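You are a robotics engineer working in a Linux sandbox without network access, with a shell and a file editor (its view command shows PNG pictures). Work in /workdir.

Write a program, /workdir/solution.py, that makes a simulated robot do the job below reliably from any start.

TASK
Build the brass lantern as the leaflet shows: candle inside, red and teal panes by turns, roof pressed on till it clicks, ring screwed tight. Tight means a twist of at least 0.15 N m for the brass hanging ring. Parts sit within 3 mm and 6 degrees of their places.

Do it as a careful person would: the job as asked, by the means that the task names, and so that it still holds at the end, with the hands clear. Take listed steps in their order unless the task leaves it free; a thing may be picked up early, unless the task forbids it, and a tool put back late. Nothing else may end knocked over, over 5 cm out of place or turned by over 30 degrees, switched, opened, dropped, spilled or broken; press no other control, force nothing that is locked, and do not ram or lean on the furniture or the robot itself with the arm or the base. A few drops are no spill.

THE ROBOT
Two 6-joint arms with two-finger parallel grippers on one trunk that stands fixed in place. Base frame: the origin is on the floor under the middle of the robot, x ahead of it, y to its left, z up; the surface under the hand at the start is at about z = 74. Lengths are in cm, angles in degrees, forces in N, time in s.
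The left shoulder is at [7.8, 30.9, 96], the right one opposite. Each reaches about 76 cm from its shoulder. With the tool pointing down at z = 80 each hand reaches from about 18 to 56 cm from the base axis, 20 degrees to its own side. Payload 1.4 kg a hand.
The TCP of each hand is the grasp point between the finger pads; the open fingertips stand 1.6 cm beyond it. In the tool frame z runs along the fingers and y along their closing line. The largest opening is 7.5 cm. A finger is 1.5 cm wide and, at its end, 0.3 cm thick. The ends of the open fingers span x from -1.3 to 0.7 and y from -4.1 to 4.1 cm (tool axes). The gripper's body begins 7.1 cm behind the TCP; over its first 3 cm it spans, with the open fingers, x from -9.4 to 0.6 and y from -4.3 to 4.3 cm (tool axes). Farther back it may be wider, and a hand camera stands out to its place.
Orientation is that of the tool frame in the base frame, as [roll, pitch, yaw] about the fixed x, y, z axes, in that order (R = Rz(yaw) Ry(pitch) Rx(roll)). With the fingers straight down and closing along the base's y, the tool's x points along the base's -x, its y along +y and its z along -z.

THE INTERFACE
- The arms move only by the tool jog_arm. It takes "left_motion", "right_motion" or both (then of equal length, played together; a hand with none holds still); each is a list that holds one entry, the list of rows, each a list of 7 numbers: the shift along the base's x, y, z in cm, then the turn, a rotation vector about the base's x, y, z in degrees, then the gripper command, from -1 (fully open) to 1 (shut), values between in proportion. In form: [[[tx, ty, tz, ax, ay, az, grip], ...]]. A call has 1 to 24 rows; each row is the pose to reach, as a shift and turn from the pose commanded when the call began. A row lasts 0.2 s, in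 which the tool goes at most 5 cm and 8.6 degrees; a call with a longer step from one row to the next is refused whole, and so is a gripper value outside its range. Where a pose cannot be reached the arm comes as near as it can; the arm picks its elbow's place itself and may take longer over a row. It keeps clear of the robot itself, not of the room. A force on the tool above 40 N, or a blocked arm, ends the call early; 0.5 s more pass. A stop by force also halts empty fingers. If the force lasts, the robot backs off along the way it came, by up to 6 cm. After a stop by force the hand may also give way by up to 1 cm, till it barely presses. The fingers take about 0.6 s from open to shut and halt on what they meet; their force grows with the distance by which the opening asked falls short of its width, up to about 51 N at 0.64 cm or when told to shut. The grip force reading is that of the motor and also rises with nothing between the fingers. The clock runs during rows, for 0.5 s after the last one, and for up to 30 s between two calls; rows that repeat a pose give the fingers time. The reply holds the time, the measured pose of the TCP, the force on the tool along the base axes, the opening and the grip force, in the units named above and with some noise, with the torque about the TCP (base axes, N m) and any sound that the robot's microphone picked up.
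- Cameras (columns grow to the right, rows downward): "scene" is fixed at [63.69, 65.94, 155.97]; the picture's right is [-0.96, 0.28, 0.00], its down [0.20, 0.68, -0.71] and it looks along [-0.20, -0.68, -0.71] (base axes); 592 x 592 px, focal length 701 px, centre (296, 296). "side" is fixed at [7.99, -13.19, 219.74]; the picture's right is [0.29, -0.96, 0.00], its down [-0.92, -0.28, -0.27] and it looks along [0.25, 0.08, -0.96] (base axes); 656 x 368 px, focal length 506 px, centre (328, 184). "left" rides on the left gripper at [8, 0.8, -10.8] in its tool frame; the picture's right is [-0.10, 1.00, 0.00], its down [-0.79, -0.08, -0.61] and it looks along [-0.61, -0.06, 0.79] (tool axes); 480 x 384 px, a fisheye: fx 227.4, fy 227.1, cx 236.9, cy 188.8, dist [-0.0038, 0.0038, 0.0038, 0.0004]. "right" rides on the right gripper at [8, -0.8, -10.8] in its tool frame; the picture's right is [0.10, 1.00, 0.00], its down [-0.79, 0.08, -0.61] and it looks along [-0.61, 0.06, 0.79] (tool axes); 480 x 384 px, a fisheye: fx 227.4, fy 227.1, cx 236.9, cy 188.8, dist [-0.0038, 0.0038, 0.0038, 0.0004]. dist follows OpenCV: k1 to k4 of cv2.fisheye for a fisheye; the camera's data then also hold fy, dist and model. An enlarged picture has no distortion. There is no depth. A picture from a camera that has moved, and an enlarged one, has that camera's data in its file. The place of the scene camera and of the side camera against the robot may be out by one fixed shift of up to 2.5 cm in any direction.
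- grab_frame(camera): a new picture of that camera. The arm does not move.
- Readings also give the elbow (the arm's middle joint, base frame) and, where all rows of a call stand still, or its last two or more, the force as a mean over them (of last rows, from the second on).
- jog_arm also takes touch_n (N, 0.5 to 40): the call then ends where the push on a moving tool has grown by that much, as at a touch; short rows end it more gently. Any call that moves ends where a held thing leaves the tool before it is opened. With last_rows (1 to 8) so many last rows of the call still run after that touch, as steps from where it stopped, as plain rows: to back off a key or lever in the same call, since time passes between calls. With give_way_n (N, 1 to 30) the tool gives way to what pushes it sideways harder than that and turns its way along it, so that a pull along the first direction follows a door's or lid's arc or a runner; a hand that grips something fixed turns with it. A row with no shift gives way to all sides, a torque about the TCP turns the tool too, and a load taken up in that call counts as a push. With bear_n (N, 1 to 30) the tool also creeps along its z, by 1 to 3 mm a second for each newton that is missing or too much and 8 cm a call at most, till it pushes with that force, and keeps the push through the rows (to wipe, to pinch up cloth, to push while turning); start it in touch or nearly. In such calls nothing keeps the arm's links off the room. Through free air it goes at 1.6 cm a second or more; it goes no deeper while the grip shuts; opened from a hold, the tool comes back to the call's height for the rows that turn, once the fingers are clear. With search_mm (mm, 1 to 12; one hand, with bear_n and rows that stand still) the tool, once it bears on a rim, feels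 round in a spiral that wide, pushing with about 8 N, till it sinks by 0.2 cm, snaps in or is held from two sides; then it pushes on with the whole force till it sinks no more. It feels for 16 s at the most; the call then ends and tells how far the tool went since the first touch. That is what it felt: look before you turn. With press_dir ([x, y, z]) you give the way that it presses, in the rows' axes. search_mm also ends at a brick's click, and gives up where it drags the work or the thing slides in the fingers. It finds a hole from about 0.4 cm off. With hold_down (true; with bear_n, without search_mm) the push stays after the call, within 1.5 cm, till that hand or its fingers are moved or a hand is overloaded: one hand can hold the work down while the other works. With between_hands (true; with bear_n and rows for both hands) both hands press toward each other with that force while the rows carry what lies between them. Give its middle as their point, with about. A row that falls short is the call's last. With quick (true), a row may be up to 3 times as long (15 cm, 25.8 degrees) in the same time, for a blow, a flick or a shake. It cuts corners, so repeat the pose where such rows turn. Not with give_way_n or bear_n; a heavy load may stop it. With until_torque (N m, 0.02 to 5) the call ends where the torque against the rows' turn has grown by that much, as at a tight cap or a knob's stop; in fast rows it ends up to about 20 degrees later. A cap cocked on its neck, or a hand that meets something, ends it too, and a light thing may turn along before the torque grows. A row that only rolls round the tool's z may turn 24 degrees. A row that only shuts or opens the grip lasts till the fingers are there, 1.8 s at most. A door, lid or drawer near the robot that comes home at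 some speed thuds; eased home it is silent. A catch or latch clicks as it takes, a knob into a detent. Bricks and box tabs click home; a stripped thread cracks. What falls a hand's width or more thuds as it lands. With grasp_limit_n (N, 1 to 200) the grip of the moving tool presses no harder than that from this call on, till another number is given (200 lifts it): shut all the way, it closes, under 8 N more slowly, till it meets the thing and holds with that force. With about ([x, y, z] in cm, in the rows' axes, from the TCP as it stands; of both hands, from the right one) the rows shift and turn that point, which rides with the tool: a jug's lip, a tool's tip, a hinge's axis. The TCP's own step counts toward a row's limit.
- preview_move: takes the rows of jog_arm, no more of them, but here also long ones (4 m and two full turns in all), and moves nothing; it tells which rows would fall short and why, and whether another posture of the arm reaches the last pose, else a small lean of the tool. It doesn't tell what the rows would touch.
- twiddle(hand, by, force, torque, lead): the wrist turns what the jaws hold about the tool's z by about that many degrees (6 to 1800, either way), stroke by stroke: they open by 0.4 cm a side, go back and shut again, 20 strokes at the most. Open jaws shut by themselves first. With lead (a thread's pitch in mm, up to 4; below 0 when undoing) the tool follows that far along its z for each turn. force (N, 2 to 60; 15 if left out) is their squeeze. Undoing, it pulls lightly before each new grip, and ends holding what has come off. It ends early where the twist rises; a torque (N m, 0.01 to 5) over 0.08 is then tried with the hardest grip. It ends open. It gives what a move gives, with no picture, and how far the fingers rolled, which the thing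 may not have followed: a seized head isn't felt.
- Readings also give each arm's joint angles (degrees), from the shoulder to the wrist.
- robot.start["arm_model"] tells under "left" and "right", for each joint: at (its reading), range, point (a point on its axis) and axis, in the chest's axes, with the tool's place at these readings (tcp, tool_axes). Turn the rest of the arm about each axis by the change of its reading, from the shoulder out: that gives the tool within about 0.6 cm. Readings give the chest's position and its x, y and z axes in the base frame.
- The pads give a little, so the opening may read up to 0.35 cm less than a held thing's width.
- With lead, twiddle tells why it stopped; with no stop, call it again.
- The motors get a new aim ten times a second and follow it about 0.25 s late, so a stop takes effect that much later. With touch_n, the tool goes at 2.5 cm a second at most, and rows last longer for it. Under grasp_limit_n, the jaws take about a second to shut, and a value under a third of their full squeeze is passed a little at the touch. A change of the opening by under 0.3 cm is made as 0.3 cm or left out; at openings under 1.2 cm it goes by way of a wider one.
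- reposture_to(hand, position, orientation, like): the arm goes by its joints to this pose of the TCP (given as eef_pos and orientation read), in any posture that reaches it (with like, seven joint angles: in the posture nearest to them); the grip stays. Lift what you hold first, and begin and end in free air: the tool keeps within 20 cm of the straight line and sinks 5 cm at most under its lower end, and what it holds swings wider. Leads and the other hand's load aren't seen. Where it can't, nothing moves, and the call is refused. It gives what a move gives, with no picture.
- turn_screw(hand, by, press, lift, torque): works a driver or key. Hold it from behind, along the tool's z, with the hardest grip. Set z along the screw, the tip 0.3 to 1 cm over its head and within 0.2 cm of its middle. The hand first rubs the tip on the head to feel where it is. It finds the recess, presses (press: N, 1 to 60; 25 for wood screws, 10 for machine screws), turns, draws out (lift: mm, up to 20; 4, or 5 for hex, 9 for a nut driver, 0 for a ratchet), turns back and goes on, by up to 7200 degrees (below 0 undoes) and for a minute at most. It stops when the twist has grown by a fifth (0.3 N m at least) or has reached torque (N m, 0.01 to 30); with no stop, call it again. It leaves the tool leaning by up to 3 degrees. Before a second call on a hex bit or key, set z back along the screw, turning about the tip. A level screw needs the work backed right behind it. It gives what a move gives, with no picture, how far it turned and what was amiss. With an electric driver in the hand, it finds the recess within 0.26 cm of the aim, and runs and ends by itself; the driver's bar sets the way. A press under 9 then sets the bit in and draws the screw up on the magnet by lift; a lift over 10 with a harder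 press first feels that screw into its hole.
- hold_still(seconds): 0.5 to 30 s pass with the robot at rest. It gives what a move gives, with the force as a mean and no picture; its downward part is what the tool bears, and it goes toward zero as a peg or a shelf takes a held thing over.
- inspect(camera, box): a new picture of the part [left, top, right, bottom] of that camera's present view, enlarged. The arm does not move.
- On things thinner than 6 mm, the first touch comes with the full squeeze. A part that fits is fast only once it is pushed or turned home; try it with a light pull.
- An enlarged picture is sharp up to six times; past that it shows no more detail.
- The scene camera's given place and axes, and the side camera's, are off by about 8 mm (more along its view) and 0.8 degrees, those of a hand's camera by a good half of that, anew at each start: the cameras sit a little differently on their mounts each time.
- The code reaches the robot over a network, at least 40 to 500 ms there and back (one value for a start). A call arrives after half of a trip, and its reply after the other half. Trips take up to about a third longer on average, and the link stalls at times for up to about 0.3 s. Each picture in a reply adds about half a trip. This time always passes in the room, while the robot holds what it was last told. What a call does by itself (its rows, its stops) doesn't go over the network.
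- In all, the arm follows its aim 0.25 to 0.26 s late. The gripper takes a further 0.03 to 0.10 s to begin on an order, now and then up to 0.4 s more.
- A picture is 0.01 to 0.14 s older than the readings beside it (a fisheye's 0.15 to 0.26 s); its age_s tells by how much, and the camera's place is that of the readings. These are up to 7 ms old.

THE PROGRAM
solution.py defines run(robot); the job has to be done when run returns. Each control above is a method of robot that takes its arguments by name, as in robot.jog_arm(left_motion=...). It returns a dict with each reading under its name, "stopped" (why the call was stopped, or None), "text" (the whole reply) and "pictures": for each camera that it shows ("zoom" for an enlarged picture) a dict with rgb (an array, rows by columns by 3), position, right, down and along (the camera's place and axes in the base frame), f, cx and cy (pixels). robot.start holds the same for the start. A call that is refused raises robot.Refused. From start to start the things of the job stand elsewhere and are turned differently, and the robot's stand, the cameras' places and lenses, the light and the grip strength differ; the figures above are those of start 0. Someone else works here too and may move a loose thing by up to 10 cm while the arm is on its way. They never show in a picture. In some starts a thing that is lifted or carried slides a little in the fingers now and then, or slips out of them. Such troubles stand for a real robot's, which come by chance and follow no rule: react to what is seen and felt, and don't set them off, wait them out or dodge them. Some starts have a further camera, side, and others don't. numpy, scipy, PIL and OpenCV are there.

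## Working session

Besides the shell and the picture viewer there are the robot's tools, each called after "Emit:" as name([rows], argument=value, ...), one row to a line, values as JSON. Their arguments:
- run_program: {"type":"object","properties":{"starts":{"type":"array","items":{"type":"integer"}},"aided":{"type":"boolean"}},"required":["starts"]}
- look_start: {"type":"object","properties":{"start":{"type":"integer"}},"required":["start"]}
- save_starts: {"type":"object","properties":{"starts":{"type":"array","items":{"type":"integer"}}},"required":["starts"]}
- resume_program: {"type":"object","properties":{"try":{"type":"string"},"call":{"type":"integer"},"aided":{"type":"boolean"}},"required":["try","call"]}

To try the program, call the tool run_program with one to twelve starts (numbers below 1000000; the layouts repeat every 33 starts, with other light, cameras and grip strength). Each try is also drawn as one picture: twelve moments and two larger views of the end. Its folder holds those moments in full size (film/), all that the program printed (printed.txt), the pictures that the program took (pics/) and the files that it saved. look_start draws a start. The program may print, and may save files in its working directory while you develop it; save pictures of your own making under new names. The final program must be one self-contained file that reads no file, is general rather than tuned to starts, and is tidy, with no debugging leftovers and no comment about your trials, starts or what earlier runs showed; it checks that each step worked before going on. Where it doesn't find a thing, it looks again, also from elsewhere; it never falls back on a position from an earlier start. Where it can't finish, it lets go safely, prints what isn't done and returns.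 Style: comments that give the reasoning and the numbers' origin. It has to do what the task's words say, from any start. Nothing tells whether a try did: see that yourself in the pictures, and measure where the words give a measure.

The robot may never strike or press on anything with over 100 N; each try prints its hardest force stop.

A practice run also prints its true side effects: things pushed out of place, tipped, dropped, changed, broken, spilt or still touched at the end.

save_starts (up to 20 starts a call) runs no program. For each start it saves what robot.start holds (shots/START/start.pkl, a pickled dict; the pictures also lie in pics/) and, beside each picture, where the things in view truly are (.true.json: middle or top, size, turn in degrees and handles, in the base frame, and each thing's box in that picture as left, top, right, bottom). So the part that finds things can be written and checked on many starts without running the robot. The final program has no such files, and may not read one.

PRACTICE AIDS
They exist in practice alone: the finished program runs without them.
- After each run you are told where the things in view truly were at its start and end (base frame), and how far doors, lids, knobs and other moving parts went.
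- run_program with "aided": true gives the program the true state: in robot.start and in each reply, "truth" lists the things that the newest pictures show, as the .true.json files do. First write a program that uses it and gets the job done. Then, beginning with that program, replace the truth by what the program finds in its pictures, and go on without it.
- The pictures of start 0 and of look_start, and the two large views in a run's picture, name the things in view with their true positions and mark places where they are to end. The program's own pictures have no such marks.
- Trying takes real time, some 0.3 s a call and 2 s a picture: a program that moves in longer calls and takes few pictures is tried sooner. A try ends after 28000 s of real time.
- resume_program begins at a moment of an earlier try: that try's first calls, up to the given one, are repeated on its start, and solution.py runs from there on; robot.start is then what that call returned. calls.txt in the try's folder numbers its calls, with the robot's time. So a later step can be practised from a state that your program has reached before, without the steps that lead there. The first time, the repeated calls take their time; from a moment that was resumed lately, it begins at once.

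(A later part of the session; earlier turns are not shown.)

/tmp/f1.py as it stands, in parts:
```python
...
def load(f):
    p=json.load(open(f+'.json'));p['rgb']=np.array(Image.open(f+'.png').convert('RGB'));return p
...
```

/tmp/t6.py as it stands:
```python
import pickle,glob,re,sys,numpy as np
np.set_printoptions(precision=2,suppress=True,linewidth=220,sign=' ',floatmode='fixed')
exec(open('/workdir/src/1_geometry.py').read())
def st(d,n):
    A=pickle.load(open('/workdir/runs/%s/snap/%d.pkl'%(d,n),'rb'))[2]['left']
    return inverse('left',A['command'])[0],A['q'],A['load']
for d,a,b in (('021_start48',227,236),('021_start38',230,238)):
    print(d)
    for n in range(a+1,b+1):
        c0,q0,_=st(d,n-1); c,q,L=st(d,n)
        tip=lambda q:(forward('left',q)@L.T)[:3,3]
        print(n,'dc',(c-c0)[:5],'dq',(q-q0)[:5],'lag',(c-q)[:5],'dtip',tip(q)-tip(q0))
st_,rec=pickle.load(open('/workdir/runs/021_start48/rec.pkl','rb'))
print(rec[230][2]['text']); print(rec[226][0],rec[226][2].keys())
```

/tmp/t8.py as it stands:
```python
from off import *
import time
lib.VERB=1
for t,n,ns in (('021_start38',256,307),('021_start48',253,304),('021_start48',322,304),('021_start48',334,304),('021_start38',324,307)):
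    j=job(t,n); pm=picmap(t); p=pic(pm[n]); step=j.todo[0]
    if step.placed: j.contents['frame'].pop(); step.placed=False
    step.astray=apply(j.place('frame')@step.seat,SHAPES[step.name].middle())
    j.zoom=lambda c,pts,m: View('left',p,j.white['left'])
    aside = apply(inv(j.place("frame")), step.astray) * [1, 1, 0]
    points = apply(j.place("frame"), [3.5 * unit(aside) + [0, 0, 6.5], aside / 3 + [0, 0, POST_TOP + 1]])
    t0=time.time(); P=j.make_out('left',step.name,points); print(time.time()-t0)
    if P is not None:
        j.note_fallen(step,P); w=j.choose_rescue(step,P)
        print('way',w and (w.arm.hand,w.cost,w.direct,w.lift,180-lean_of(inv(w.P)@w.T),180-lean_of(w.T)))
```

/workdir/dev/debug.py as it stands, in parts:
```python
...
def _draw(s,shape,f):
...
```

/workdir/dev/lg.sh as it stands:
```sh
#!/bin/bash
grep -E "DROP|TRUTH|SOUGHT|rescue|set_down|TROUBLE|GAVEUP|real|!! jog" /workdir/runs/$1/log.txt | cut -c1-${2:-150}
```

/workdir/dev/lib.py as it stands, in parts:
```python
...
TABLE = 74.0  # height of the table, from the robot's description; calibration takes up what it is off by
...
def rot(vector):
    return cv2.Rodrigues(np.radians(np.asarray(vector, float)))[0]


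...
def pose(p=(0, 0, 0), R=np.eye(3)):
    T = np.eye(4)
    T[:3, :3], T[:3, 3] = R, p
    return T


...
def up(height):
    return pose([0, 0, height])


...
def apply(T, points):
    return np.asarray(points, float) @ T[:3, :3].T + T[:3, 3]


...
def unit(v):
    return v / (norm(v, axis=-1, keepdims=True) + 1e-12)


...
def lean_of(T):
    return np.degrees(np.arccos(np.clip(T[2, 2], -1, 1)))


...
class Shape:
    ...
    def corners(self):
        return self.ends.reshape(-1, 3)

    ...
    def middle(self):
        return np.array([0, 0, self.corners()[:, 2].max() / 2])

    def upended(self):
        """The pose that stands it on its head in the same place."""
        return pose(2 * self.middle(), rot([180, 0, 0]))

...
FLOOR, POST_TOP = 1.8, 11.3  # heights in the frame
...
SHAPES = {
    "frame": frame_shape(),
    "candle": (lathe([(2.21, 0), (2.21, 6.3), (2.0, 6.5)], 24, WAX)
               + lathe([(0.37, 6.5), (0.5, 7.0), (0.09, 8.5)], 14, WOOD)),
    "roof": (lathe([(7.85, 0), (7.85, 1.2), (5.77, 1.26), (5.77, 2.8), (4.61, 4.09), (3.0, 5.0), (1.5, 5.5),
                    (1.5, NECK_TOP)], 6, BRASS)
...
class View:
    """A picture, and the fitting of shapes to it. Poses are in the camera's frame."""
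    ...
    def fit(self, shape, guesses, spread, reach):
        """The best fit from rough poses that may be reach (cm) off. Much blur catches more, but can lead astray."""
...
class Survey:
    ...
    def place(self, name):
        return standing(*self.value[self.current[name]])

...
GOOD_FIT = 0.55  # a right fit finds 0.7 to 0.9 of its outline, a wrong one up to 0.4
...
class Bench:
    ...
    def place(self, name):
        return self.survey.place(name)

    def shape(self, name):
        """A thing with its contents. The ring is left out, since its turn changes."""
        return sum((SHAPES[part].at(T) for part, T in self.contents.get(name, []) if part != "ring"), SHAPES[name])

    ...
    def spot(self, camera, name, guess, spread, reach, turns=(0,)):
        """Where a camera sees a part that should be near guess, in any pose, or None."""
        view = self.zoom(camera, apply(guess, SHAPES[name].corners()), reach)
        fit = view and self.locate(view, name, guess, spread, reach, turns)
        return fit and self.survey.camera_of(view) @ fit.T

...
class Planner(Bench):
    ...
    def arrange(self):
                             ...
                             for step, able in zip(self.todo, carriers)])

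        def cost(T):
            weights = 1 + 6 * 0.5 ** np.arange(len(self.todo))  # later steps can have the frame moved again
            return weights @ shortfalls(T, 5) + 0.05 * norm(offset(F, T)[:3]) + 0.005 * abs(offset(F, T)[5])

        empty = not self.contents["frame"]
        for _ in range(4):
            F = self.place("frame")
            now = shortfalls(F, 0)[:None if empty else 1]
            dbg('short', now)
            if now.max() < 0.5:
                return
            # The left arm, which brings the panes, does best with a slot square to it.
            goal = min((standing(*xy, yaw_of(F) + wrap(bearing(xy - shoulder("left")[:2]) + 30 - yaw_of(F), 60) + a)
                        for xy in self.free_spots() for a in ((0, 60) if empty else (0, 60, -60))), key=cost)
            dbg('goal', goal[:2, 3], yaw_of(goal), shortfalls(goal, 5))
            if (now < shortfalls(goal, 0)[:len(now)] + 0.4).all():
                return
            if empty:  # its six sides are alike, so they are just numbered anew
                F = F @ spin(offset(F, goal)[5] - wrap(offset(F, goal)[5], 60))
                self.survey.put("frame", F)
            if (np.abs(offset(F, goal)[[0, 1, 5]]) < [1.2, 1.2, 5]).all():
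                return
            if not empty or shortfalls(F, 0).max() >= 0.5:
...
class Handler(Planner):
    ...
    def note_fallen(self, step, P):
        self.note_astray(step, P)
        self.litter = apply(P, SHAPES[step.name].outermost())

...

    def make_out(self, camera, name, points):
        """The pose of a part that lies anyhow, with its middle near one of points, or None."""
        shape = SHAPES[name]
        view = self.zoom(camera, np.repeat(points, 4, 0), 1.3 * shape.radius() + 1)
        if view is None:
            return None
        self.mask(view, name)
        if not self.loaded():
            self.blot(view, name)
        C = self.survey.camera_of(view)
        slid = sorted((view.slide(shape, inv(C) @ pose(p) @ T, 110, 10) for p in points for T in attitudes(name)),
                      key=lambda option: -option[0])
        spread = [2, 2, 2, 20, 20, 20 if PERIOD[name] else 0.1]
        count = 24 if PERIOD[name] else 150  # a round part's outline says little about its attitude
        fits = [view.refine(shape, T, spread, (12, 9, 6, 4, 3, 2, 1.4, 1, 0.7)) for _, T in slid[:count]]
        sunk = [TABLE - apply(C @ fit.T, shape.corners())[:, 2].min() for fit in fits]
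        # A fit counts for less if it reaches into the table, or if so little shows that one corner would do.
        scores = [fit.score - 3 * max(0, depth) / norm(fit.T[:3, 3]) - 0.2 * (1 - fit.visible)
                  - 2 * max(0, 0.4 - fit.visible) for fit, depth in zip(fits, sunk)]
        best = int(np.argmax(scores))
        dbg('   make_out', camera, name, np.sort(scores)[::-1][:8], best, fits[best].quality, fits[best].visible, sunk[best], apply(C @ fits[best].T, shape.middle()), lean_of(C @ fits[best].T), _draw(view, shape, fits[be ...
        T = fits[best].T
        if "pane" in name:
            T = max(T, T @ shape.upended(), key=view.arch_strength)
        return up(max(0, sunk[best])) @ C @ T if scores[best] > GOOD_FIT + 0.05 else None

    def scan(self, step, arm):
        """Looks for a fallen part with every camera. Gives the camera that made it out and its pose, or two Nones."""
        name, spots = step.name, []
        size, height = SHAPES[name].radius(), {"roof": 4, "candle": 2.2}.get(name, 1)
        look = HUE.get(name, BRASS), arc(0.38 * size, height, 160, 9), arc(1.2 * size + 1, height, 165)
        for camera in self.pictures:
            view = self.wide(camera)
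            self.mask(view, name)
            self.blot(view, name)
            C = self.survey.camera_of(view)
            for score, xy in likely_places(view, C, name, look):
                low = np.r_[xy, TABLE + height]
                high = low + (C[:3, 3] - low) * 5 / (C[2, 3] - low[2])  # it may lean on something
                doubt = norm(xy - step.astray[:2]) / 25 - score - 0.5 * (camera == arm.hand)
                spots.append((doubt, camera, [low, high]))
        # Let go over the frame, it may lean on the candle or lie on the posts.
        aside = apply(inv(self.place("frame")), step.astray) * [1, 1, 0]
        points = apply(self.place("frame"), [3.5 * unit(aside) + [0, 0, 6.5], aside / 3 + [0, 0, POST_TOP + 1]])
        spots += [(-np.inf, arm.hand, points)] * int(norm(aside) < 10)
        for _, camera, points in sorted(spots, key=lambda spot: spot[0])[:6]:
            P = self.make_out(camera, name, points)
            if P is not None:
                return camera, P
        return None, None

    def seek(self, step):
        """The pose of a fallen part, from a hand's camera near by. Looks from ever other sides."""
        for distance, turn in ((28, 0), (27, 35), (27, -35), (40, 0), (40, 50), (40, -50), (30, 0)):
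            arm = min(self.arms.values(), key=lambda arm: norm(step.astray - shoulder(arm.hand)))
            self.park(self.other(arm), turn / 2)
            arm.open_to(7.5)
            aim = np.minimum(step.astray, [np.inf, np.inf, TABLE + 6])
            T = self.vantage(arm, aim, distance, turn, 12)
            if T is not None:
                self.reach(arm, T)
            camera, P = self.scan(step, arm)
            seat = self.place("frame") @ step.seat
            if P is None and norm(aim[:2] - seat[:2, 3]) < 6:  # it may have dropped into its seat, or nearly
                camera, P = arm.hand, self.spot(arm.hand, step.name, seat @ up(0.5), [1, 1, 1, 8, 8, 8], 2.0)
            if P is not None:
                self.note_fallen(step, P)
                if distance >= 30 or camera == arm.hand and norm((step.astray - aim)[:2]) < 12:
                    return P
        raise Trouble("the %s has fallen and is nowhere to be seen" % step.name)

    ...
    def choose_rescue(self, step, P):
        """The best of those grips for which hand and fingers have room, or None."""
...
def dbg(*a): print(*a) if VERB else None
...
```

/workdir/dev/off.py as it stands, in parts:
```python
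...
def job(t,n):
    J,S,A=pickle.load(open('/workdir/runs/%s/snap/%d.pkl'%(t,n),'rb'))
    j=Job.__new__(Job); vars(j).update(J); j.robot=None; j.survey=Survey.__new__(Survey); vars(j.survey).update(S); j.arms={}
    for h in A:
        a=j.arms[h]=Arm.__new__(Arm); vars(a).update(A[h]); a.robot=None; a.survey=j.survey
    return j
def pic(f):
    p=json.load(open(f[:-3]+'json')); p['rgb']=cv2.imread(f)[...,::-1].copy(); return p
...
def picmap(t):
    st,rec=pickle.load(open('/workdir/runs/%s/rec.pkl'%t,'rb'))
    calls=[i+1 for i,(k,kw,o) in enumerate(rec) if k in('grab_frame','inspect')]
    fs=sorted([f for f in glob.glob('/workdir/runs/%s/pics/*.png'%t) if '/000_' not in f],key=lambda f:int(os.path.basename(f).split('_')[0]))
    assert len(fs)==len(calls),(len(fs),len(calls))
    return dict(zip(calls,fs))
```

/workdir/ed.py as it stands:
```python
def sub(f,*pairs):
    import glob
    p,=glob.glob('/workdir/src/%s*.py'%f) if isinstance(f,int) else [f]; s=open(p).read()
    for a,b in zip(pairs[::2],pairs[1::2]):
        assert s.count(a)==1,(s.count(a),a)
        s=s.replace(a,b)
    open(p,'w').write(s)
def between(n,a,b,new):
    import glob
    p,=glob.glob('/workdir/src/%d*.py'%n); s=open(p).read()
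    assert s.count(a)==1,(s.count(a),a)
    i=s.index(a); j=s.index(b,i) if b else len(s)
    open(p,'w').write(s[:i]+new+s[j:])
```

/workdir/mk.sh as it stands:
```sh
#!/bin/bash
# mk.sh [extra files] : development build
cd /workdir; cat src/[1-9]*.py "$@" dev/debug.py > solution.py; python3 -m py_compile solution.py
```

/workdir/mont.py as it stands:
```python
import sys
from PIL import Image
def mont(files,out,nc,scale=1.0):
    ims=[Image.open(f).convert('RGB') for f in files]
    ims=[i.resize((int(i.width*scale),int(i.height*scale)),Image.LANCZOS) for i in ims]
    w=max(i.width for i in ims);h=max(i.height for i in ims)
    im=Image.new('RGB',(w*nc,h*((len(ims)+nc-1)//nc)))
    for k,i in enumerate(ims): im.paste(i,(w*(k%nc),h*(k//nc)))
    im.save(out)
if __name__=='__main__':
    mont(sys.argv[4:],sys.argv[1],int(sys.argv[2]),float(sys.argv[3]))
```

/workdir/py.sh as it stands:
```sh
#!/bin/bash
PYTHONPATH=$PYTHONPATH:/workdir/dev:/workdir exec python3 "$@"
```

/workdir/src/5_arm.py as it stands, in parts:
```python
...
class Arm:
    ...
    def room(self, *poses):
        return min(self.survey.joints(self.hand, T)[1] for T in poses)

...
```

```bash
cd /workdir; cat > dev/panes.sh <<'EOF'
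for d in "$@"; do echo -n == $d; awk '/=====/{p=($0~/pane/); nm=$4} p&&/DROP/{printf "\n%s",$0} p&&/hover/{sub(/.*hover/,""); sub(/\] room.*/,""); split($0,a," "); printf "\n%s %s|", nm, substr($0,1,20)} p&&/lower 0 /{sub(/.*lower 0 /,""); sub(/\].*/,"]"); printf "%s",$0} p&&/lower 7.5/{sub(/.*lower 7.5 /,""); sub(/\].*/,"]"); printf " -> %s",$0} p&&/corners/{sub(/.*corners/," c"); printf "%s",$0}' $d/log.txt | tr -s ' '; echo; done
EOF
bash dev/panes.sh runs/022_start*
```

```text
== runs/022_start36
red [ 0.05 -0.07 0.18 |[-0.01 0.03 0. ] c [0.01] -> [-0.01 -0.07 0.06] c [0.09 0.06]
red [ 0. -0.08 0.07 |[ 0.02 0.01 -0.04] c [0.01] -> [-0.02 -0. 0.12] c [-0.02 0.02]
[181 237s] DROP wrong 0.7
red [ 0.08 0.03 0.03 |[ 0. -0.1 0.25] c [0.1] -> [-0.2 0.01 -0.06] c [0.86 0.91]
red [ 0.05 0.06 0.01 |[ 0.04 -0.03 0.11] c [0.03] -> [0.09 0. 0.02] c [0.04 0.07]
teal [ 0.04 -0.07 -0.1 |[0.03 0.12 0.18] c [-0.12] -> [ 0.05 0.1 -0.01] c [0.04 0.05]
teal [-0.01 -0.07 0.15 |[0. 0.04 0. ] c [0.02] -> [ 0.01 -0.03 0.02] c [0.08 0.03]
[305 419s] DROP inside 5
teal [ 0.02 0.08 -0.1 |[0.07 0.07 0.06] c [0.02] -> [ 0.17 -0.18 0.42] c [0.29 0.32]
== runs/022_start38
[126 151s] DROP inside 0
red [ 0.01 0. -0.09 |[-0.15 0.15 0.05] c [-0.1] -> [ 0. -0.07 0.09] c [ 0.01 -0. ]
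red [-0.05 -0.09 -0.18 |[0.03 0.06 0.4 ][ 0.05 0.09 -0.08] c [0.07] -> [0.08 0.03 0.25] c [0.06 0.03]
red [-0.03 -0.07 0.06 |[-0.04 0.02 0.23] c [-0.04] -> [ 0.01 -0. -0.02] c [-0.01 -0.02]
red [-0.05 -0.01 -0.14 |[ 0.1 -0.04 0.42][-0.04 0.09 -0.2 ] c [-0.09] -> [0.01 0.06 0.16] c [0.1 0.09]
[415 514s] DROP wrong -0.45
teal [ 0.04 -0.1 -0.09 |[ 0.24 -0.09 0.58][ 0.25 -0.15 0.37] c [0.1] -> [-0.12 0. 0.17] c [0.66 0.67]
teal [ 0.05 0.05 0.09 |[ 0.09 -0.07 -0.03] c [0.05] -> [0.04 0.02 0.32] c [0.07 0.05]
teal [-0.03 0.05 0.07 |[ 0.06 -0.01 -0.01] c [0.05] -> [-0.04 -0. 0.16] c [0.01 0. ]
teal [-0.07 0.03 -0.16 |[ 0.39 -0.14 0.81][ 0.41 -0.18 0.78][ 0.18 -0.12 0.78][ 0.23 -0.03 0.74][ 0.15 -0.16 0.73]
teal [ 0.01 -0.04 -0.06 |[ 0.01 -0.06 -0.27] c [0.05] -> [ 0.09 -0.08 0.09] c [0.09 0.14]
== runs/022_start44
red [ 0.03 0.09 -0.02 |[ 0.1 -0. 0.19] c [0.09] -> [-0.04 -0.05 0.15] c [0.05 0.04]
red [ 0. -0.03 0.08 |[ 0.04 -0.01 0.19] c [-0.03] -> [-0.05 0.03 -0.08] c [-0. 0.02]
[187 244s] DROP wrong 0.7
red [ 0.07 -0.06 -0.07 |[ 0.11 -0.16 0.42][-0.15 0.05 -0.04] c [-0.05] -> [ 0.07 0.01 -0.01] c [0.96 0.95]
red [ 0.05 -0.01 0.07 |[ 0.06 -0.02 0.14] c [0.02] -> [-0.06 -0.04 0.02] c [0.07 0.07]
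teal [ 0.02 -0.03 0.01 |[-0. 0.14 -0.03] c [-0.14] -> [0.01 0.08 0.11] c [0.05 0.05]
teal [-0.02 0.03 -0.08 |[ 0.1 -0.17 0.5 ][ 0.13 -0.09 0.33] c [0.07] -> [-0.05 0.02 0.09] c [ 0.05 -0. ]
[332 454s] DROP inside 5
teal [-0.03 0.07 0.15 |[ 0.22 -0.05 0.53][-0.03 0.03 0.06] c [-0.04] -> [-0.07 0.11 -0.27] c [-0.09 -0.09]
== runs/022_start48
red [ 0.02 0.03 0.12 |[-0.15 0.07 0.24] c [-0.07] -> [0.04 0.05 0.13] c [0.03 0.04]
[218 273s] DROP inside 1
red [ 0.05 0.04 -0.18 |[ 0.05 -0.16 0.52][0.02 0. 0.32] c [0.02] -> [-0.15 -0.1 0. ] c [0.15 0.14]
red [-0.04 -0.01 -0.21 |[0.05 0.13 0.18] c [0.1] -> [0.12 0.04 0.12] c [-0.02 -0.02]
red [ 0.02 -0.06 0.07 |[ 0.06 -0.07 0.22] c [0.09] -> [ 0.01 0.06 -0.12] c [-0.01 -0.01]
teal [-0. -0.06 -0.09 |[0.04 0.01 0.1 ] c [0.03] -> [ 0.01 0.04 -0.02] c [0.02 0.03]
[441 538s] DROP wrong 0.7
teal [ 0.07 0.03 0.23 |[ 0.08 -0.19 0.39] c [0.19] -> [0.03 0.03 0.1 ] c [0.88 0.89]
teal [ 0.02 0.04 -0.05 |[ 0.04 -0.07 0.49][-0.05 -0.04 -0.19] c [0.05] -> [0.06 0.01 0.05] c [0.03 0.04]
teal [-0.04 0.06 0.02 |[ 0.15 -0.16 0.52][ 0.22 -0.16 0.23] c [0.12] -> [0.04 0.02 0.24] c [0.07 0.05]
== runs/022_start49
[122 146s] DROP wrong 0.7
red [-0.06 0. 0.1 |[ 0.16 -0.38 0.46][ 0.27 -0.31 0.23] c [0.23] -> [ 0.3 -0.38 1.76] -> [ 0.28 -0.38 1.74] -> [ 0.31 -0.33 1.76] -> [ 0.32 -0.39 1.69] -> [ 0.3 -0.37 1.64]
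red [-0.01 -0.04 -0. |[ 0.05 -0.04 0.26] c [0.03] -> [0.03 0.06 0.13] c [0.05 0.06]
red [-0. 0.05 0.01 |[ 0.05 -0.09 0.02] c [0.01] -> [ 0.03 -0.01 0.11] c [0.03 0.01]
red [ 0.06 -0.02 -0.1 |[-0.01 0.01 0.32] c [-0.01] -> [ 0.01 -0.04 0.05] c [0.03 0.02]
[250 314s] DROP inside 3
teal [ 0.05 0.04 -0.01 |[ 0.04 -0.02 0.18] c [0.03] -> [0.04 0.01 0.16] c [0.05 0.05]
teal [ 0.02 0.04 0.14 |[ 0.06 -0.06 0.38] c [0.09] -> [0.04 0.02 0.03] c [-0.02 -0. ]
teal [0.01 0.09 0.2 0.0|[-0.04 -0.02 0.16] c [0.03] -> [-0.04 0.03 0.13] c [0.08 0.07]
teal [-0.04 0.05 -0.05 |[ 0.16 -0.07 0.31] c [0.14] -> [0.03 0.02 0.14] c [0.05 0.02]
== runs/022_start50
red [ 0.04 -0.06 -0.01 |[ 0.31 -0.18 0.3 ] c [0.17] -> [-0.05 0.09 0.19] c [0.04 0.03]
[156 213s] DROP inside 1
red [ 0.05 -0.02 -0.12 |[ 0.18 -0.09 0.18] c [0.12] -> [-0.1 0.07 0.13] c [-0.02 -0.02]
red [-0.04 0.07 0.06 |[0.08 0.04 0.18] c [0.09] -> [0.03 0.02 0.22] c [0.06 0.07]
red [-0.02 -0.06 -0.17 |[ 0.06 -0.07 0.35] c [0.09] -> [ 0.03 -0. 0.17] c [0.01 0.01]
teal [-0. -0.1 0.06 |[-0.05 -0.01 -0.07] c [-0.04] -> [ 0.04 -0.01 -0.13] c [0. 0.01]
[367 504s] DROP wrong 0.7
teal [ 0.05 0.03 -0.11 |[-0.06 0.02 0.2 ] c [-0.02] -> [0.05 0.06 0.06] c [0.91 0.93]
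teal [ 0.01 -0.08 -0.02 |[0.03 0.04 0.32] c [-0.04] -> [0.07 0.03 0.08] c [0.02 0.04]
teal [ 0.04 -0.05 -0.06 |[0.02 0.09 0.17] c [0.06] -> [-0.01 -0.06 0.08] c [0.03 0.01]
```

```bash
cd /workdir && for s in 38 48; do echo == $s; dev/lg.sh 022_start$s; done;  for s in 36 44; do echo == $s; dev/lg.sh 022_start$s | head -9; done
```

```text
== 38
[126 151s] DROP inside 0
[162 193s] TROUBLE the red pane isn't seen in its seat
[184 213s] TROUBLE the red pane isn't seen in its seat
[216 244s]  TRUTH [46.5, -1.9, 80.3] 16 -70.0
[216 244s]  SOUGHT [45.94  0.18 79.88] 27.61 [-0.02 -0.46  0.89] [ 0.56 -0.74 -0.38]
[216 244s] rescue right 10.54 True 1.48 12.0 [27.19 42.75 85.55 26.28 66.26  2.96]
[222 258s] TROUBLE the red pane isn't where it was
[241 274s]  TRUTH [46.5, -1.9, 80.3] 16 -70.0
[241 274s]  SOUGHT [48.24 -4.12 81.75] 53.78 [-0.65  0.48  0.59] [-0.   -0.78  0.63]
[241 274s] rescue left 15.9 True 3.06 0.0 [ 33.76  33.1  116.05 -23.28  85.62  50.01]
[247 290s] TROUBLE the red pane isn't where it was
[265 304s]  TRUTH [46.5, -1.9, 80.3] 16 -70.0
[265 304s]  SOUGHT [47.63  0.23 80.09] 33.86 [-0.37 -0.42  0.83] [ 0.5  -0.84 -0.21]
[265 304s] rescue right 9.21 True 1.05 16.0 [ 31.84  32.25 112.31 -11.41  83.42  11.07]
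[272 323s] TROUBLE the right hand met something
[291 340s]  TRUTH [46.5, -1.9, 80.3] 16 -69.0
[291 340s]  SOUGHT [46.44 -1.92 80.33] 16.14 [-0.27 -0.07  0.96] [ 0.34 -0.94  0.03]
[291 340s] rescue right 0.94 True 0.0 32.0 [ 38.59  29.64 113.51  -7.65 105.17  12.89]
[415 514s] DROP wrong -0.45
[434 541s] TROUBLE the teal pane missed its groove
[532 673s] TROUBLE the teal pane caught on its way in
[602 762s] !! jog_arm ['heard: snap']
[741 1035s] real 2196.73 cpu 124.53
== 48
[90 98s] TROUBLE the frame isn't where it was
[218 273s] DROP inside 1
[259 322s] TROUBLE the red pane isn't seen in its seat
[281 344s] TROUBLE the red pane isn't seen in its seat
[311 371s]  TRUTH [47.3, 1.0, 80.3] 19 -62.0
[311 371s]  SOUGHT [46.91  1.11 80.05] 18.83 [0.29 0.13 0.95] [ 0.48 -0.87 -0.03]
[311 371s] rescue right 1.17 True 0.0 48.0 [37.26 42.23 81.38 21.7  89.42  9.55]
[441 538s] DROP wrong 0.7
[456 558s] TROUBLE the teal pane missed its groove
[564 705s] !! jog_arm ['heard: snap']
[683 936s] !! jog_arm ['stopped in row 1 (right hand): the held thing left the tool; the commanded pose is now the measured one']
[704 983s] TROUBLE the frame isn't where it was
[713 992s] real 2178.64 cpu 103.72
== 36
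[181 237s] DROP wrong 0.7
[196 257s] TROUBLE the red pane missed its groove
[305 419s] DROP inside 5
[343 468s] TROUBLE the teal pane isn't seen in its seat
[365 494s] TROUBLE the teal pane isn't seen in its seat
[397 530s]  TRUTH [52.1, 1.0, 80.4] 0 -122.0
[397 530s]  SOUGHT [51.66  0.64 80.42] 1.25 [-0.02  0.01  1.  ] [ 0.54  0.84 -0.  ]
[397 530s] TROUBLE the teal pane lies where it can't be gripped
[411 574s]  TRUTH [52.1, 1.0, 80.4] 0 -122.0
== 44
[187 244s] DROP wrong 0.7
[204 268s] TROUBLE the red pane missed its groove
[332 454s] DROP inside 5
[374 505s] TROUBLE the teal pane isn't seen in its seat
[396 530s] TROUBLE the teal pane isn't seen in its seat
[428 565s]  TRUTH [48.6, 2.3, 80.3] 18 -123.0
[428 565s]  SOUGHT [50.82  1.17 79.5 ] 140.02 [ 0.64 -0.08 -0.77] [-0.38 -0.9  -0.23]
[428 565s] TROUBLE the teal pane lies where it can't be gripped
[442 607s]  TRUTH [48.6, 2.3, 80.3] 18 -123.0
```

```bash
cd /workdir && grep -n "hover\|gauge" runs/022_start38/log.txt | sed -n '1,200p' | awk -F'[][ ]' '$2>505 && $2<533' | cut -c1-170; grep "hover" runs/022_start50/log.txt | sed -n 2p; sed -i "s/for d,a,b in .*/for d,a,b in eval(sys.argv[1]):/; /^st_,rec/,\$d" /tmp/t6.py; ./py.sh /tmp/t6.py "(('022_start38',517,529),)"
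```

```text
376:[521 661s]   gauge left [ 0.06  0.06  0.04 -0.09  0.13 -0.17] [0.04 0.03 0.04]
379:[522 661s]   gauge right [-0.12  0.02  0.13  0.44 -0.1   0.97] [0.06 0.28 0.09]
380:[527 667s]  hover [-0.07  0.03 -0.16  0.01  0.    0.13] room 4.03 lag [-0.08 -0.19 -0.91  0.15 -0.29 -0.25]
[134 183s]  hover [ 0.04 -0.06 -0.01 -0.17 -0.18  0.04] room 8.12 lag [ 0.08 -0.23  0.44 -0.81  0.11  0.05]
022_start38
518 dc [ 0.00  0.00  0.00  0.00  0.00] dq [ 0.00  0.00  0.00  0.00  0.00] lag [ 0.25  0.25 -0.37 -0.53  0.05] dtip [ 0.00  0.00  0.00]
519 dc [ 0.00  0.00  0.00  0.00  0.00] dq [ 0.00  0.00  0.00  0.00  0.00] lag [ 0.25  0.25 -0.37 -0.53  0.05] dtip [ 0.00  0.00  0.00]
520 dc [ 0.00  0.00  0.00  0.00  0.00] dq [ 0.00  0.00  0.00  0.00  0.00] lag [ 0.25  0.25 -0.37 -0.53  0.05] dtip [ 0.00  0.00  0.00]
521 dc [ 0.00  0.00  0.00  0.00  0.00] dq [ 0.00  0.00  0.00  0.00  0.00] lag [ 0.25  0.25 -0.37 -0.53  0.05] dtip [ 0.00  0.00  0.00]
522 dc [ 0.00  0.00  0.00  0.00  0.00] dq [ 0.00  0.00  0.00  0.00  0.00] lag [ 0.25  0.25 -0.37 -0.53  0.05] dtip [ 0.00  0.00  0.00]
523 dc [ 0.22 -0.38  2.59 -3.39 -0.50] dq [ 0.20  0.15  1.43 -2.75 -0.54] lag [ 0.28 -0.29  0.79 -1.16  0.08] dtip [ 0.31 -0.71 -0.48]
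524 dc [ 0.02 -0.60  2.76 -2.17  0.03] dq [ 0.18 -0.44  3.83 -3.11  0.13] lag [ 0.12 -0.45 -0.28 -0.22 -0.02] dtip [-0.27  0.02 -1.41]
525 dc [-0.13 -0.14 -0.29  0.21 -0.08] dq [-0.04 -0.06 -0.01  0.08 -0.02] lag [ 0.03 -0.54 -0.57 -0.09 -0.08] dtip [ 0.00  0.04  0.05]
526 dc [-0.10 -0.10 -0.29  0.14 -0.06] dq [ 0.02 -0.24 -0.67  0.38  0.09] lag [-0.09 -0.39 -0.19 -0.34 -0.23] dtip [ 0.15 -0.10  0.56]
527 dc [-0.11  0.10 -0.03  0.11 -0.14] dq [-0.12 -0.09  0.70 -0.37 -0.08] lag [-0.08 -0.19 -0.91  0.15 -0.29] dtip [-0.05  0.15 -0.27]
528 dc [-0.02  0.24  1.84 -2.09 -0.09] dq [-0.12 -0.01  0.80 -1.69 -0.14] lag [ 0.02  0.06  0.13 -0.25 -0.24] dtip [ 0.45 -0.18 -0.18]
529 dc [ 0.03 -0.83  1.42 -0.60  0.02] dq [ 0.04 -0.61  1.32 -1.22  0.04] lag [ 0.02 -0.16  0.23  0.37 -0.27] dtip [ 0.03 -0.04 -0.04]
```

```bash
cd /workdir && grep make_out runs/022_start38/log.txt runs/022_start44/log.txt | cut -c18-200; ./py.sh mont.py /tmp/m.png 3 0.5 runs/022_start38/fit/0216.jpg runs/022_start38/fit/0241.jpg runs/022_start38/fit/0265.jpg runs/022_start38/fit/0291.jpg runs/022_start44/fit/0428.jpg runs/022_start36/fit/0397.jpg
```

```text
log.txt:[216 244s]    make_out right red pane [0.84 0.72 0.67 0.66 0.6  0.6  0.58 0.57] 3 0.84 1.0 -0.7 [45.94  0.18 79.88] 152.39 
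log.txt:[241 274s]    make_out left red pane [0.67 0.64 0.64 0.56 0.56 0.44 0.41 0.39] 14 0.67 1.0 -3.22 [48.24 -4.12 81.75] 53.78 
log.txt:[265 304s]    make_out right red pane [0.7  0.68 0.62 0.59 0.45 0.45 0.45 0.42] 3 0.75 0.89 -1.59 [47.63  0.23 80.09] 33.86 
log.txt:[291 340s]    make_out left red pane [0.78 0.78 0.77 0.76 0.75 0.72 0.67 0.67] 18 0.84 0.94 -1.75 [46.44 -1.92 80.33] 16.14 
log.txt:[157 198s]    make_out left red pane [0.81 0.81 0.81 0.81 0.81 0.81 0.81 0.81] 12 0.92 0.93 -2.22 [53.68 30.23 80.92] 177.66 
log.txt:[428 565s]    make_out left teal pane [0.83 0.82 0.75 0.72 0.67 0.65 0.61 0.59] 1 0.87 0.87 -1.24 [50.82  1.17 79.5 ] 39.98 
log.txt:[442 607s]    make_out left teal pane [0.8  0.75 0.68 0.67 0.66 0.65 0.64 0.62] 2 0.85 0.84 -1.31 [50.92  1.09 79.54] 41.6 
log.txt:[456 650s]    make_out left teal pane [0.83 0.81 0.75 0.72 0.69 0.67 0.66 0.65] 2 0.87 0.88 -1.33 [50.81  0.98 79.52] 40.24 
log.txt:[470 693s]    make_out left teal pane [0.84 0.76 0.73 0.73 0.72 0.69 0.66 0.66] 5 0.88 0.86 -1.35 [50.88  0.97 79.51] 40.31 
log.txt:[484 735s]    make_out left teal pane [0.75 0.72 0.68 0.66 0.66 0.65 0.65 0.65] 1 0.8 0.82 -1.22 [51.01  1.38 79.55] 136.65 
```

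View /tmp/m.png

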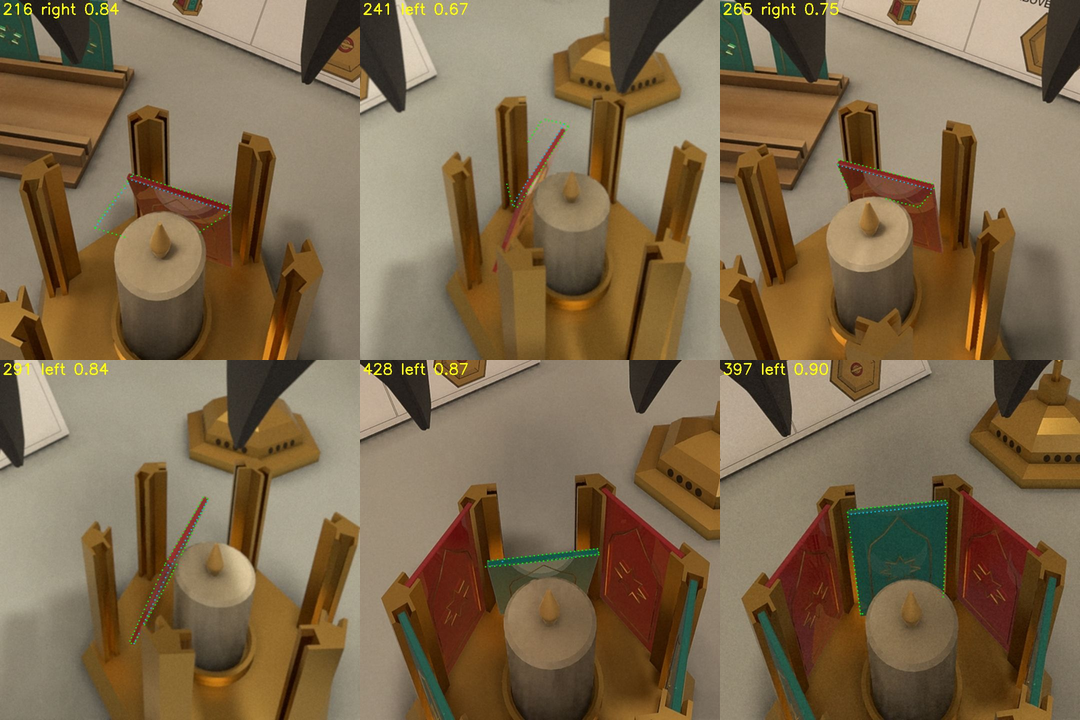

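```bash
cd /workdir && cat > /tmp/e.py <<'EOF'
from ed import *
between(8,'        sunk = [TABLE - apply(C @ fit.T','    def scan(','''
        def sunk(fit):
            return max(0, TABLE - apply(C @ fit.T, shape.corners())[:, 2].min())

        def merit(fit):
            """Less if it reaches into the table, or if so little shows that any one corner or edge would do."""
            edge_on = "pane" in name and abs(unit(fit.T[:3, 3]) @ fit.T[:3, 0]) < 0.22
            return (fit.score - 3 * sunk(fit) / norm(fit.T[:3, 3]) - 0.3 * edge_on
                    - 0.2 * (1 - fit.visible) - 2 * max(0, 0.4 - fit.visible))

        best = max(fits, key=merit)
        dbg('   make_out', camera, name, np.sort([merit(f) for f in fits])[::-1][:8], best.quality, best.visible, sunk(best), apply(C @ best.T, shape.middle()), lean_of(C @ best.T), _draw(view, shape, best) and '')
        T = max(best.T, best.T @ shape.upended(), key=view.arch_strength) if "pane" in name else best.T
        return up(sunk(best)) @ C @ T if merit(best) > GOOD_FIT + 0.05 else None

''')
EOF
./py.sh /tmp/e.py; sed -i "s/for t,n,ns in .*/for t,n in (('022_start38',216),('022_start38',241),('022_start38',265),('022_start38',291),('022_start44',428),('022_start44',442),('022_start48',311),('021_start48',322)):/" /tmp/t8.py; ./py.sh /tmp/t8.py | sed 's/np.float64//g'
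```

```text
   make_out left red pane [0.58 0.56 0.47 0.43 0.38 0.36 0.34 0.34] 0.6765777620084623 0.6062992125984252 0 [43.86  0.32 79.58] 156.62086335848338 None
8.109171152114868
   make_out left red pane [0.7  0.36 0.36 0.32 0.24 0.23 0.22 0.18] 0.7150295198933502 0.9807692307692307 0 [46.69 -3.92 80.13] 155.01969819959405 None
8.037265062332153
way ('right', (6.212958830339826), np.True_, (0.0), (28.00000000000003), (44.504598764087234))
   make_out left red pane [0.62 0.61 0.58 0.49 0.33 0.31 0.3  0.26] 0.7835091077849767 0.4793388429752066 0.11250421757220863 [43.64  1.13 79.06] 23.23365766154847 None
8.37543797492981
way None
   make_out left red pane [0.42 0.37 0.37 0.36 0.33 0.32 0.27 0.25] 0.7759144679925916 0.9636363636363636 0 [45.17 -0.64 82.57] 156.76533134183202 None
8.562151908874512
   make_out left teal pane [0.59 0.53 0.52 0.45 0.42 0.37 0.36 0.35] 0.6282675537199476 0.7567567567567568 0 [47.59  2.13 79.97] 172.319560736862 None
8.82530403137207
   make_out left teal pane [0.59 0.58 0.52 0.47 0.41 0.39 0.38 0.37] 0.6160578640536312 0.7777777777777778 0 [47.31  2.34 80.04] 4.560103409976891 None
8.698747873306274
   make_out left red pane [0.49 0.41 0.34 0.33 0.32 0.32 0.31 0.3 ] 0.5981874599537086 0.8907563025210085 0 [44.89  4.25 84.05] 45.17987850025134 None
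8.430031299591064
   make_out left teal pane [0.79 0.79 0.79 0.77 0.6  0.57 0.57 0.56] 0.8976067547964144 0.6602953953084275 0 [47.36  3.18 79.81] 162.6267258060887 None
10.071905612945557
way ('left', (0.4107237227374141), np.True_, (0.0), (32.0), (14.895291279967495))
```

```bash
cd /workdir && cat > /tmp/e.py <<'EOF'
from ed import *
sub(8,
'''    def make_out(self, camera, name, points):
        """The pose of a part that lies anyhow, with its middle near one of points, or None."""
''','''    def make_out(self, camera, name, points, guesses=()):
        """The pose of a part that lies anyhow with its middle near one of points, or about as guessed. Else None."""
''',
'''for _, T in slid[:count]]
''','''for _, T in slid[:count]]
        fits += [view.fit(shape, [inv(C) @ P], np.divide(spread, 3), 1.5) for P in guesses]
''',
'''                spots.append((doubt, camera, [low, high]))
''','''                spots.append((doubt, camera, [low, high], []))
''',
'''        # Let go over the frame, it may lean on the candle or lie on the posts.
        aside = apply(inv(self.place("frame")), step.astray) * [1, 1, 0]
        points = apply(self.place("frame"), [3.5 * unit(aside) + [0, 0, 6.5], aside / 3 + [0, 0, POST_TOP + 1]])
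        spots += [(-np.inf, arm.hand, points)] * int(norm(aside) < 10)
        for _, camera, points in sorted(spots, key=lambda spot: spot[0])[:6]:
            P = self.make_out(camera, name, points)
''','''        F = self.place("frame")
        aside = apply(inv(F), step.astray) * [1, 1, 0]
        if norm(aside) < 10:  # it may be inside the frame or on the posts, in its seat or leaning on the candle
            points = apply(F, [3.5 * unit(aside) + [0, 0, 6.5], aside / 3 + [0, 0, max(POST_TOP, step.seat[2, 3]) + 1]])
            leaning = [F @ step.seat @ pose([-1.3, 0, 0], rot([0, -18, 0]))] * ("pane" in name)
            spots.append((-np.inf, arm.hand, points, [F @ step.seat @ up(0.3), *leaning]))
        for _, camera, points, guesses in sorted(spots, key=lambda spot: spot[0])[:6]:
            P = self.make_out(camera, name, points, guesses)
''',
'''            seat = self.place("frame") @ step.seat
            if P is None and norm(aim[:2] - seat[:2, 3]) < 6:  # it may have dropped into its seat, or nearly
                camera, P = arm.hand, self.spot(arm.hand, step.name, seat @ up(0.5), [1, 1, 1, 8, 8, 8], 2.0)
''','')
EOF
./py.sh /tmp/e.py; cat > /tmp/t8.py <<'EOF'
from off import *
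lib.VERB=1
for t,n in (('022_start38',216),('022_start38',241),('022_start38',265),('022_start38',291),('022_start44',428),('022_start44',442),('022_start48',311),('021_start48',322),('022_start36',397)):
    j=job(t,n); pm=picmap(t); p=pic(pm[n]); step=j.todo[0]
    cam=pickle.load(open('/workdir/runs/%s/rec.pkl'%t,'rb'))[1][n-1][1]['camera']
    if step.placed: j.contents['frame'].pop(); step.placed=False
    F=j.place('frame')
    step.astray=apply(F@step.seat,SHAPES[step.name].middle())
    j.zoom=lambda c,pts,m: View(cam,p,j.white[cam])
    aside = apply(inv(j.place("frame")), step.astray) * [1, 1, 0]
    points = apply(j.place("frame"), [3.5 * unit(aside) + [0, 0, 6.5], aside / 3 + [0, 0, POST_TOP + 1]])
    P=j.make_out(cam,step.name,points,[F@step.seat@up(.3),F @ step.seat @ pose([-1.3, 0, 0], rot([0, -18, 0]))])
    if P is not None:
        j.note_fallen(step,P); w=j.choose_rescue(step,P)
        print('way',w and (w.arm.hand,w.cost,w.direct,w.lift,180-lean_of(inv(w.P)@w.T),180-lean_of(w.T)))
EOF
./py.sh /tmp/t8.py | sed 's/np.float64//g'
```

```text
   make_out right red pane [0.84 0.64 0.6  0.46 0.42 0.4  0.38 0.37] 0.8419805242755635 1.0 0 [45.94  0.18 79.88] 152.3902724242443 None
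way ('right', (10.535223367660329), True, (1.4798208556030168), (11.999999999999972), (35.86518521679625))
   make_out left red pane [0.7  0.38 0.36 0.36 0.32 0.24 0.23 0.22] 0.7150295198933502 0.9807692307692307 0 [46.69 -3.92 80.13] 155.01969819959405 None
way ('right', (6.212958830339826), np.True_, (0.0), (28.00000000000003), (44.504598764087234))
   make_out right red pane [0.67 0.66 0.47 0.39 0.38 0.36 0.32 0.32] 0.7668640699687913 0.773109243697479 0 [46.66 -1.61 80.1 ] 15.711141924178008 None
way ('right', (14.236861549717233), False, (0.0), (0.0), (15.711141924178008))
   make_out left red pane [0.5  0.42 0.37 0.37 0.36 0.33 0.32 0.27] 0.8729146623500441 0.8666666666666667 0 [46.58 -2.1  80.14] 16.163511713956275 None
   make_out left teal pane [0.69 0.59 0.53 0.52 0.45 0.42 0.37 0.36] 0.7373184712958837 0.78 0 [48.4   1.84 80.14] 17.619672652623034 None
way ('left', (0.7875435780931919), np.True_, (0.0), (32.0), (49.619260371361264))
   make_out left teal pane [0.7  0.59 0.58 0.52 0.47 0.41 0.39 0.38] 0.7533057636016646 0.7843137254901961 0 [48.38  1.86 80.17] 17.703868959139214 None
way ('left', (0.6123021634753524), np.True_, (0.0), (32.0), (49.7037683054144))
   make_out right red pane [0.65 0.64 0.64 0.63 0.61 0.51 0.49 0.47] 0.7658147299417436 0.7637795275590551 0 [46.88  1.09 80.07] 18.967884574948055 None
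way ('right', (1.1575386588051617), np.True_, (0.0), (48.0), (29.13984827230226))
   make_out left teal pane [0.79 0.79 0.79 0.79 0.77 0.6  0.57 0.57] 0.8976067547964144 0.6602953953084275 0 [47.36  3.18 79.81] 162.6267258060887 None
way ('left', (0.4107237227374141), np.True_, (0.0), (32.0), (14.895291279967495))
   make_out left teal pane [0.84 0.84 0.84 0.84 0.84 0.83 0.83 0.83] 0.8990120863617641 0.8205128205128205 0 [51.66  0.64 80.42] 178.7465608499529 None
way None
```

```bash
cd /workdir && ./mk.sh && cp -r src /tmp/src_023 && grep -n '.\{121,\}' src/*.py | grep -v 'dbg(' | cut -c1-200
```

```text
(no output)
```

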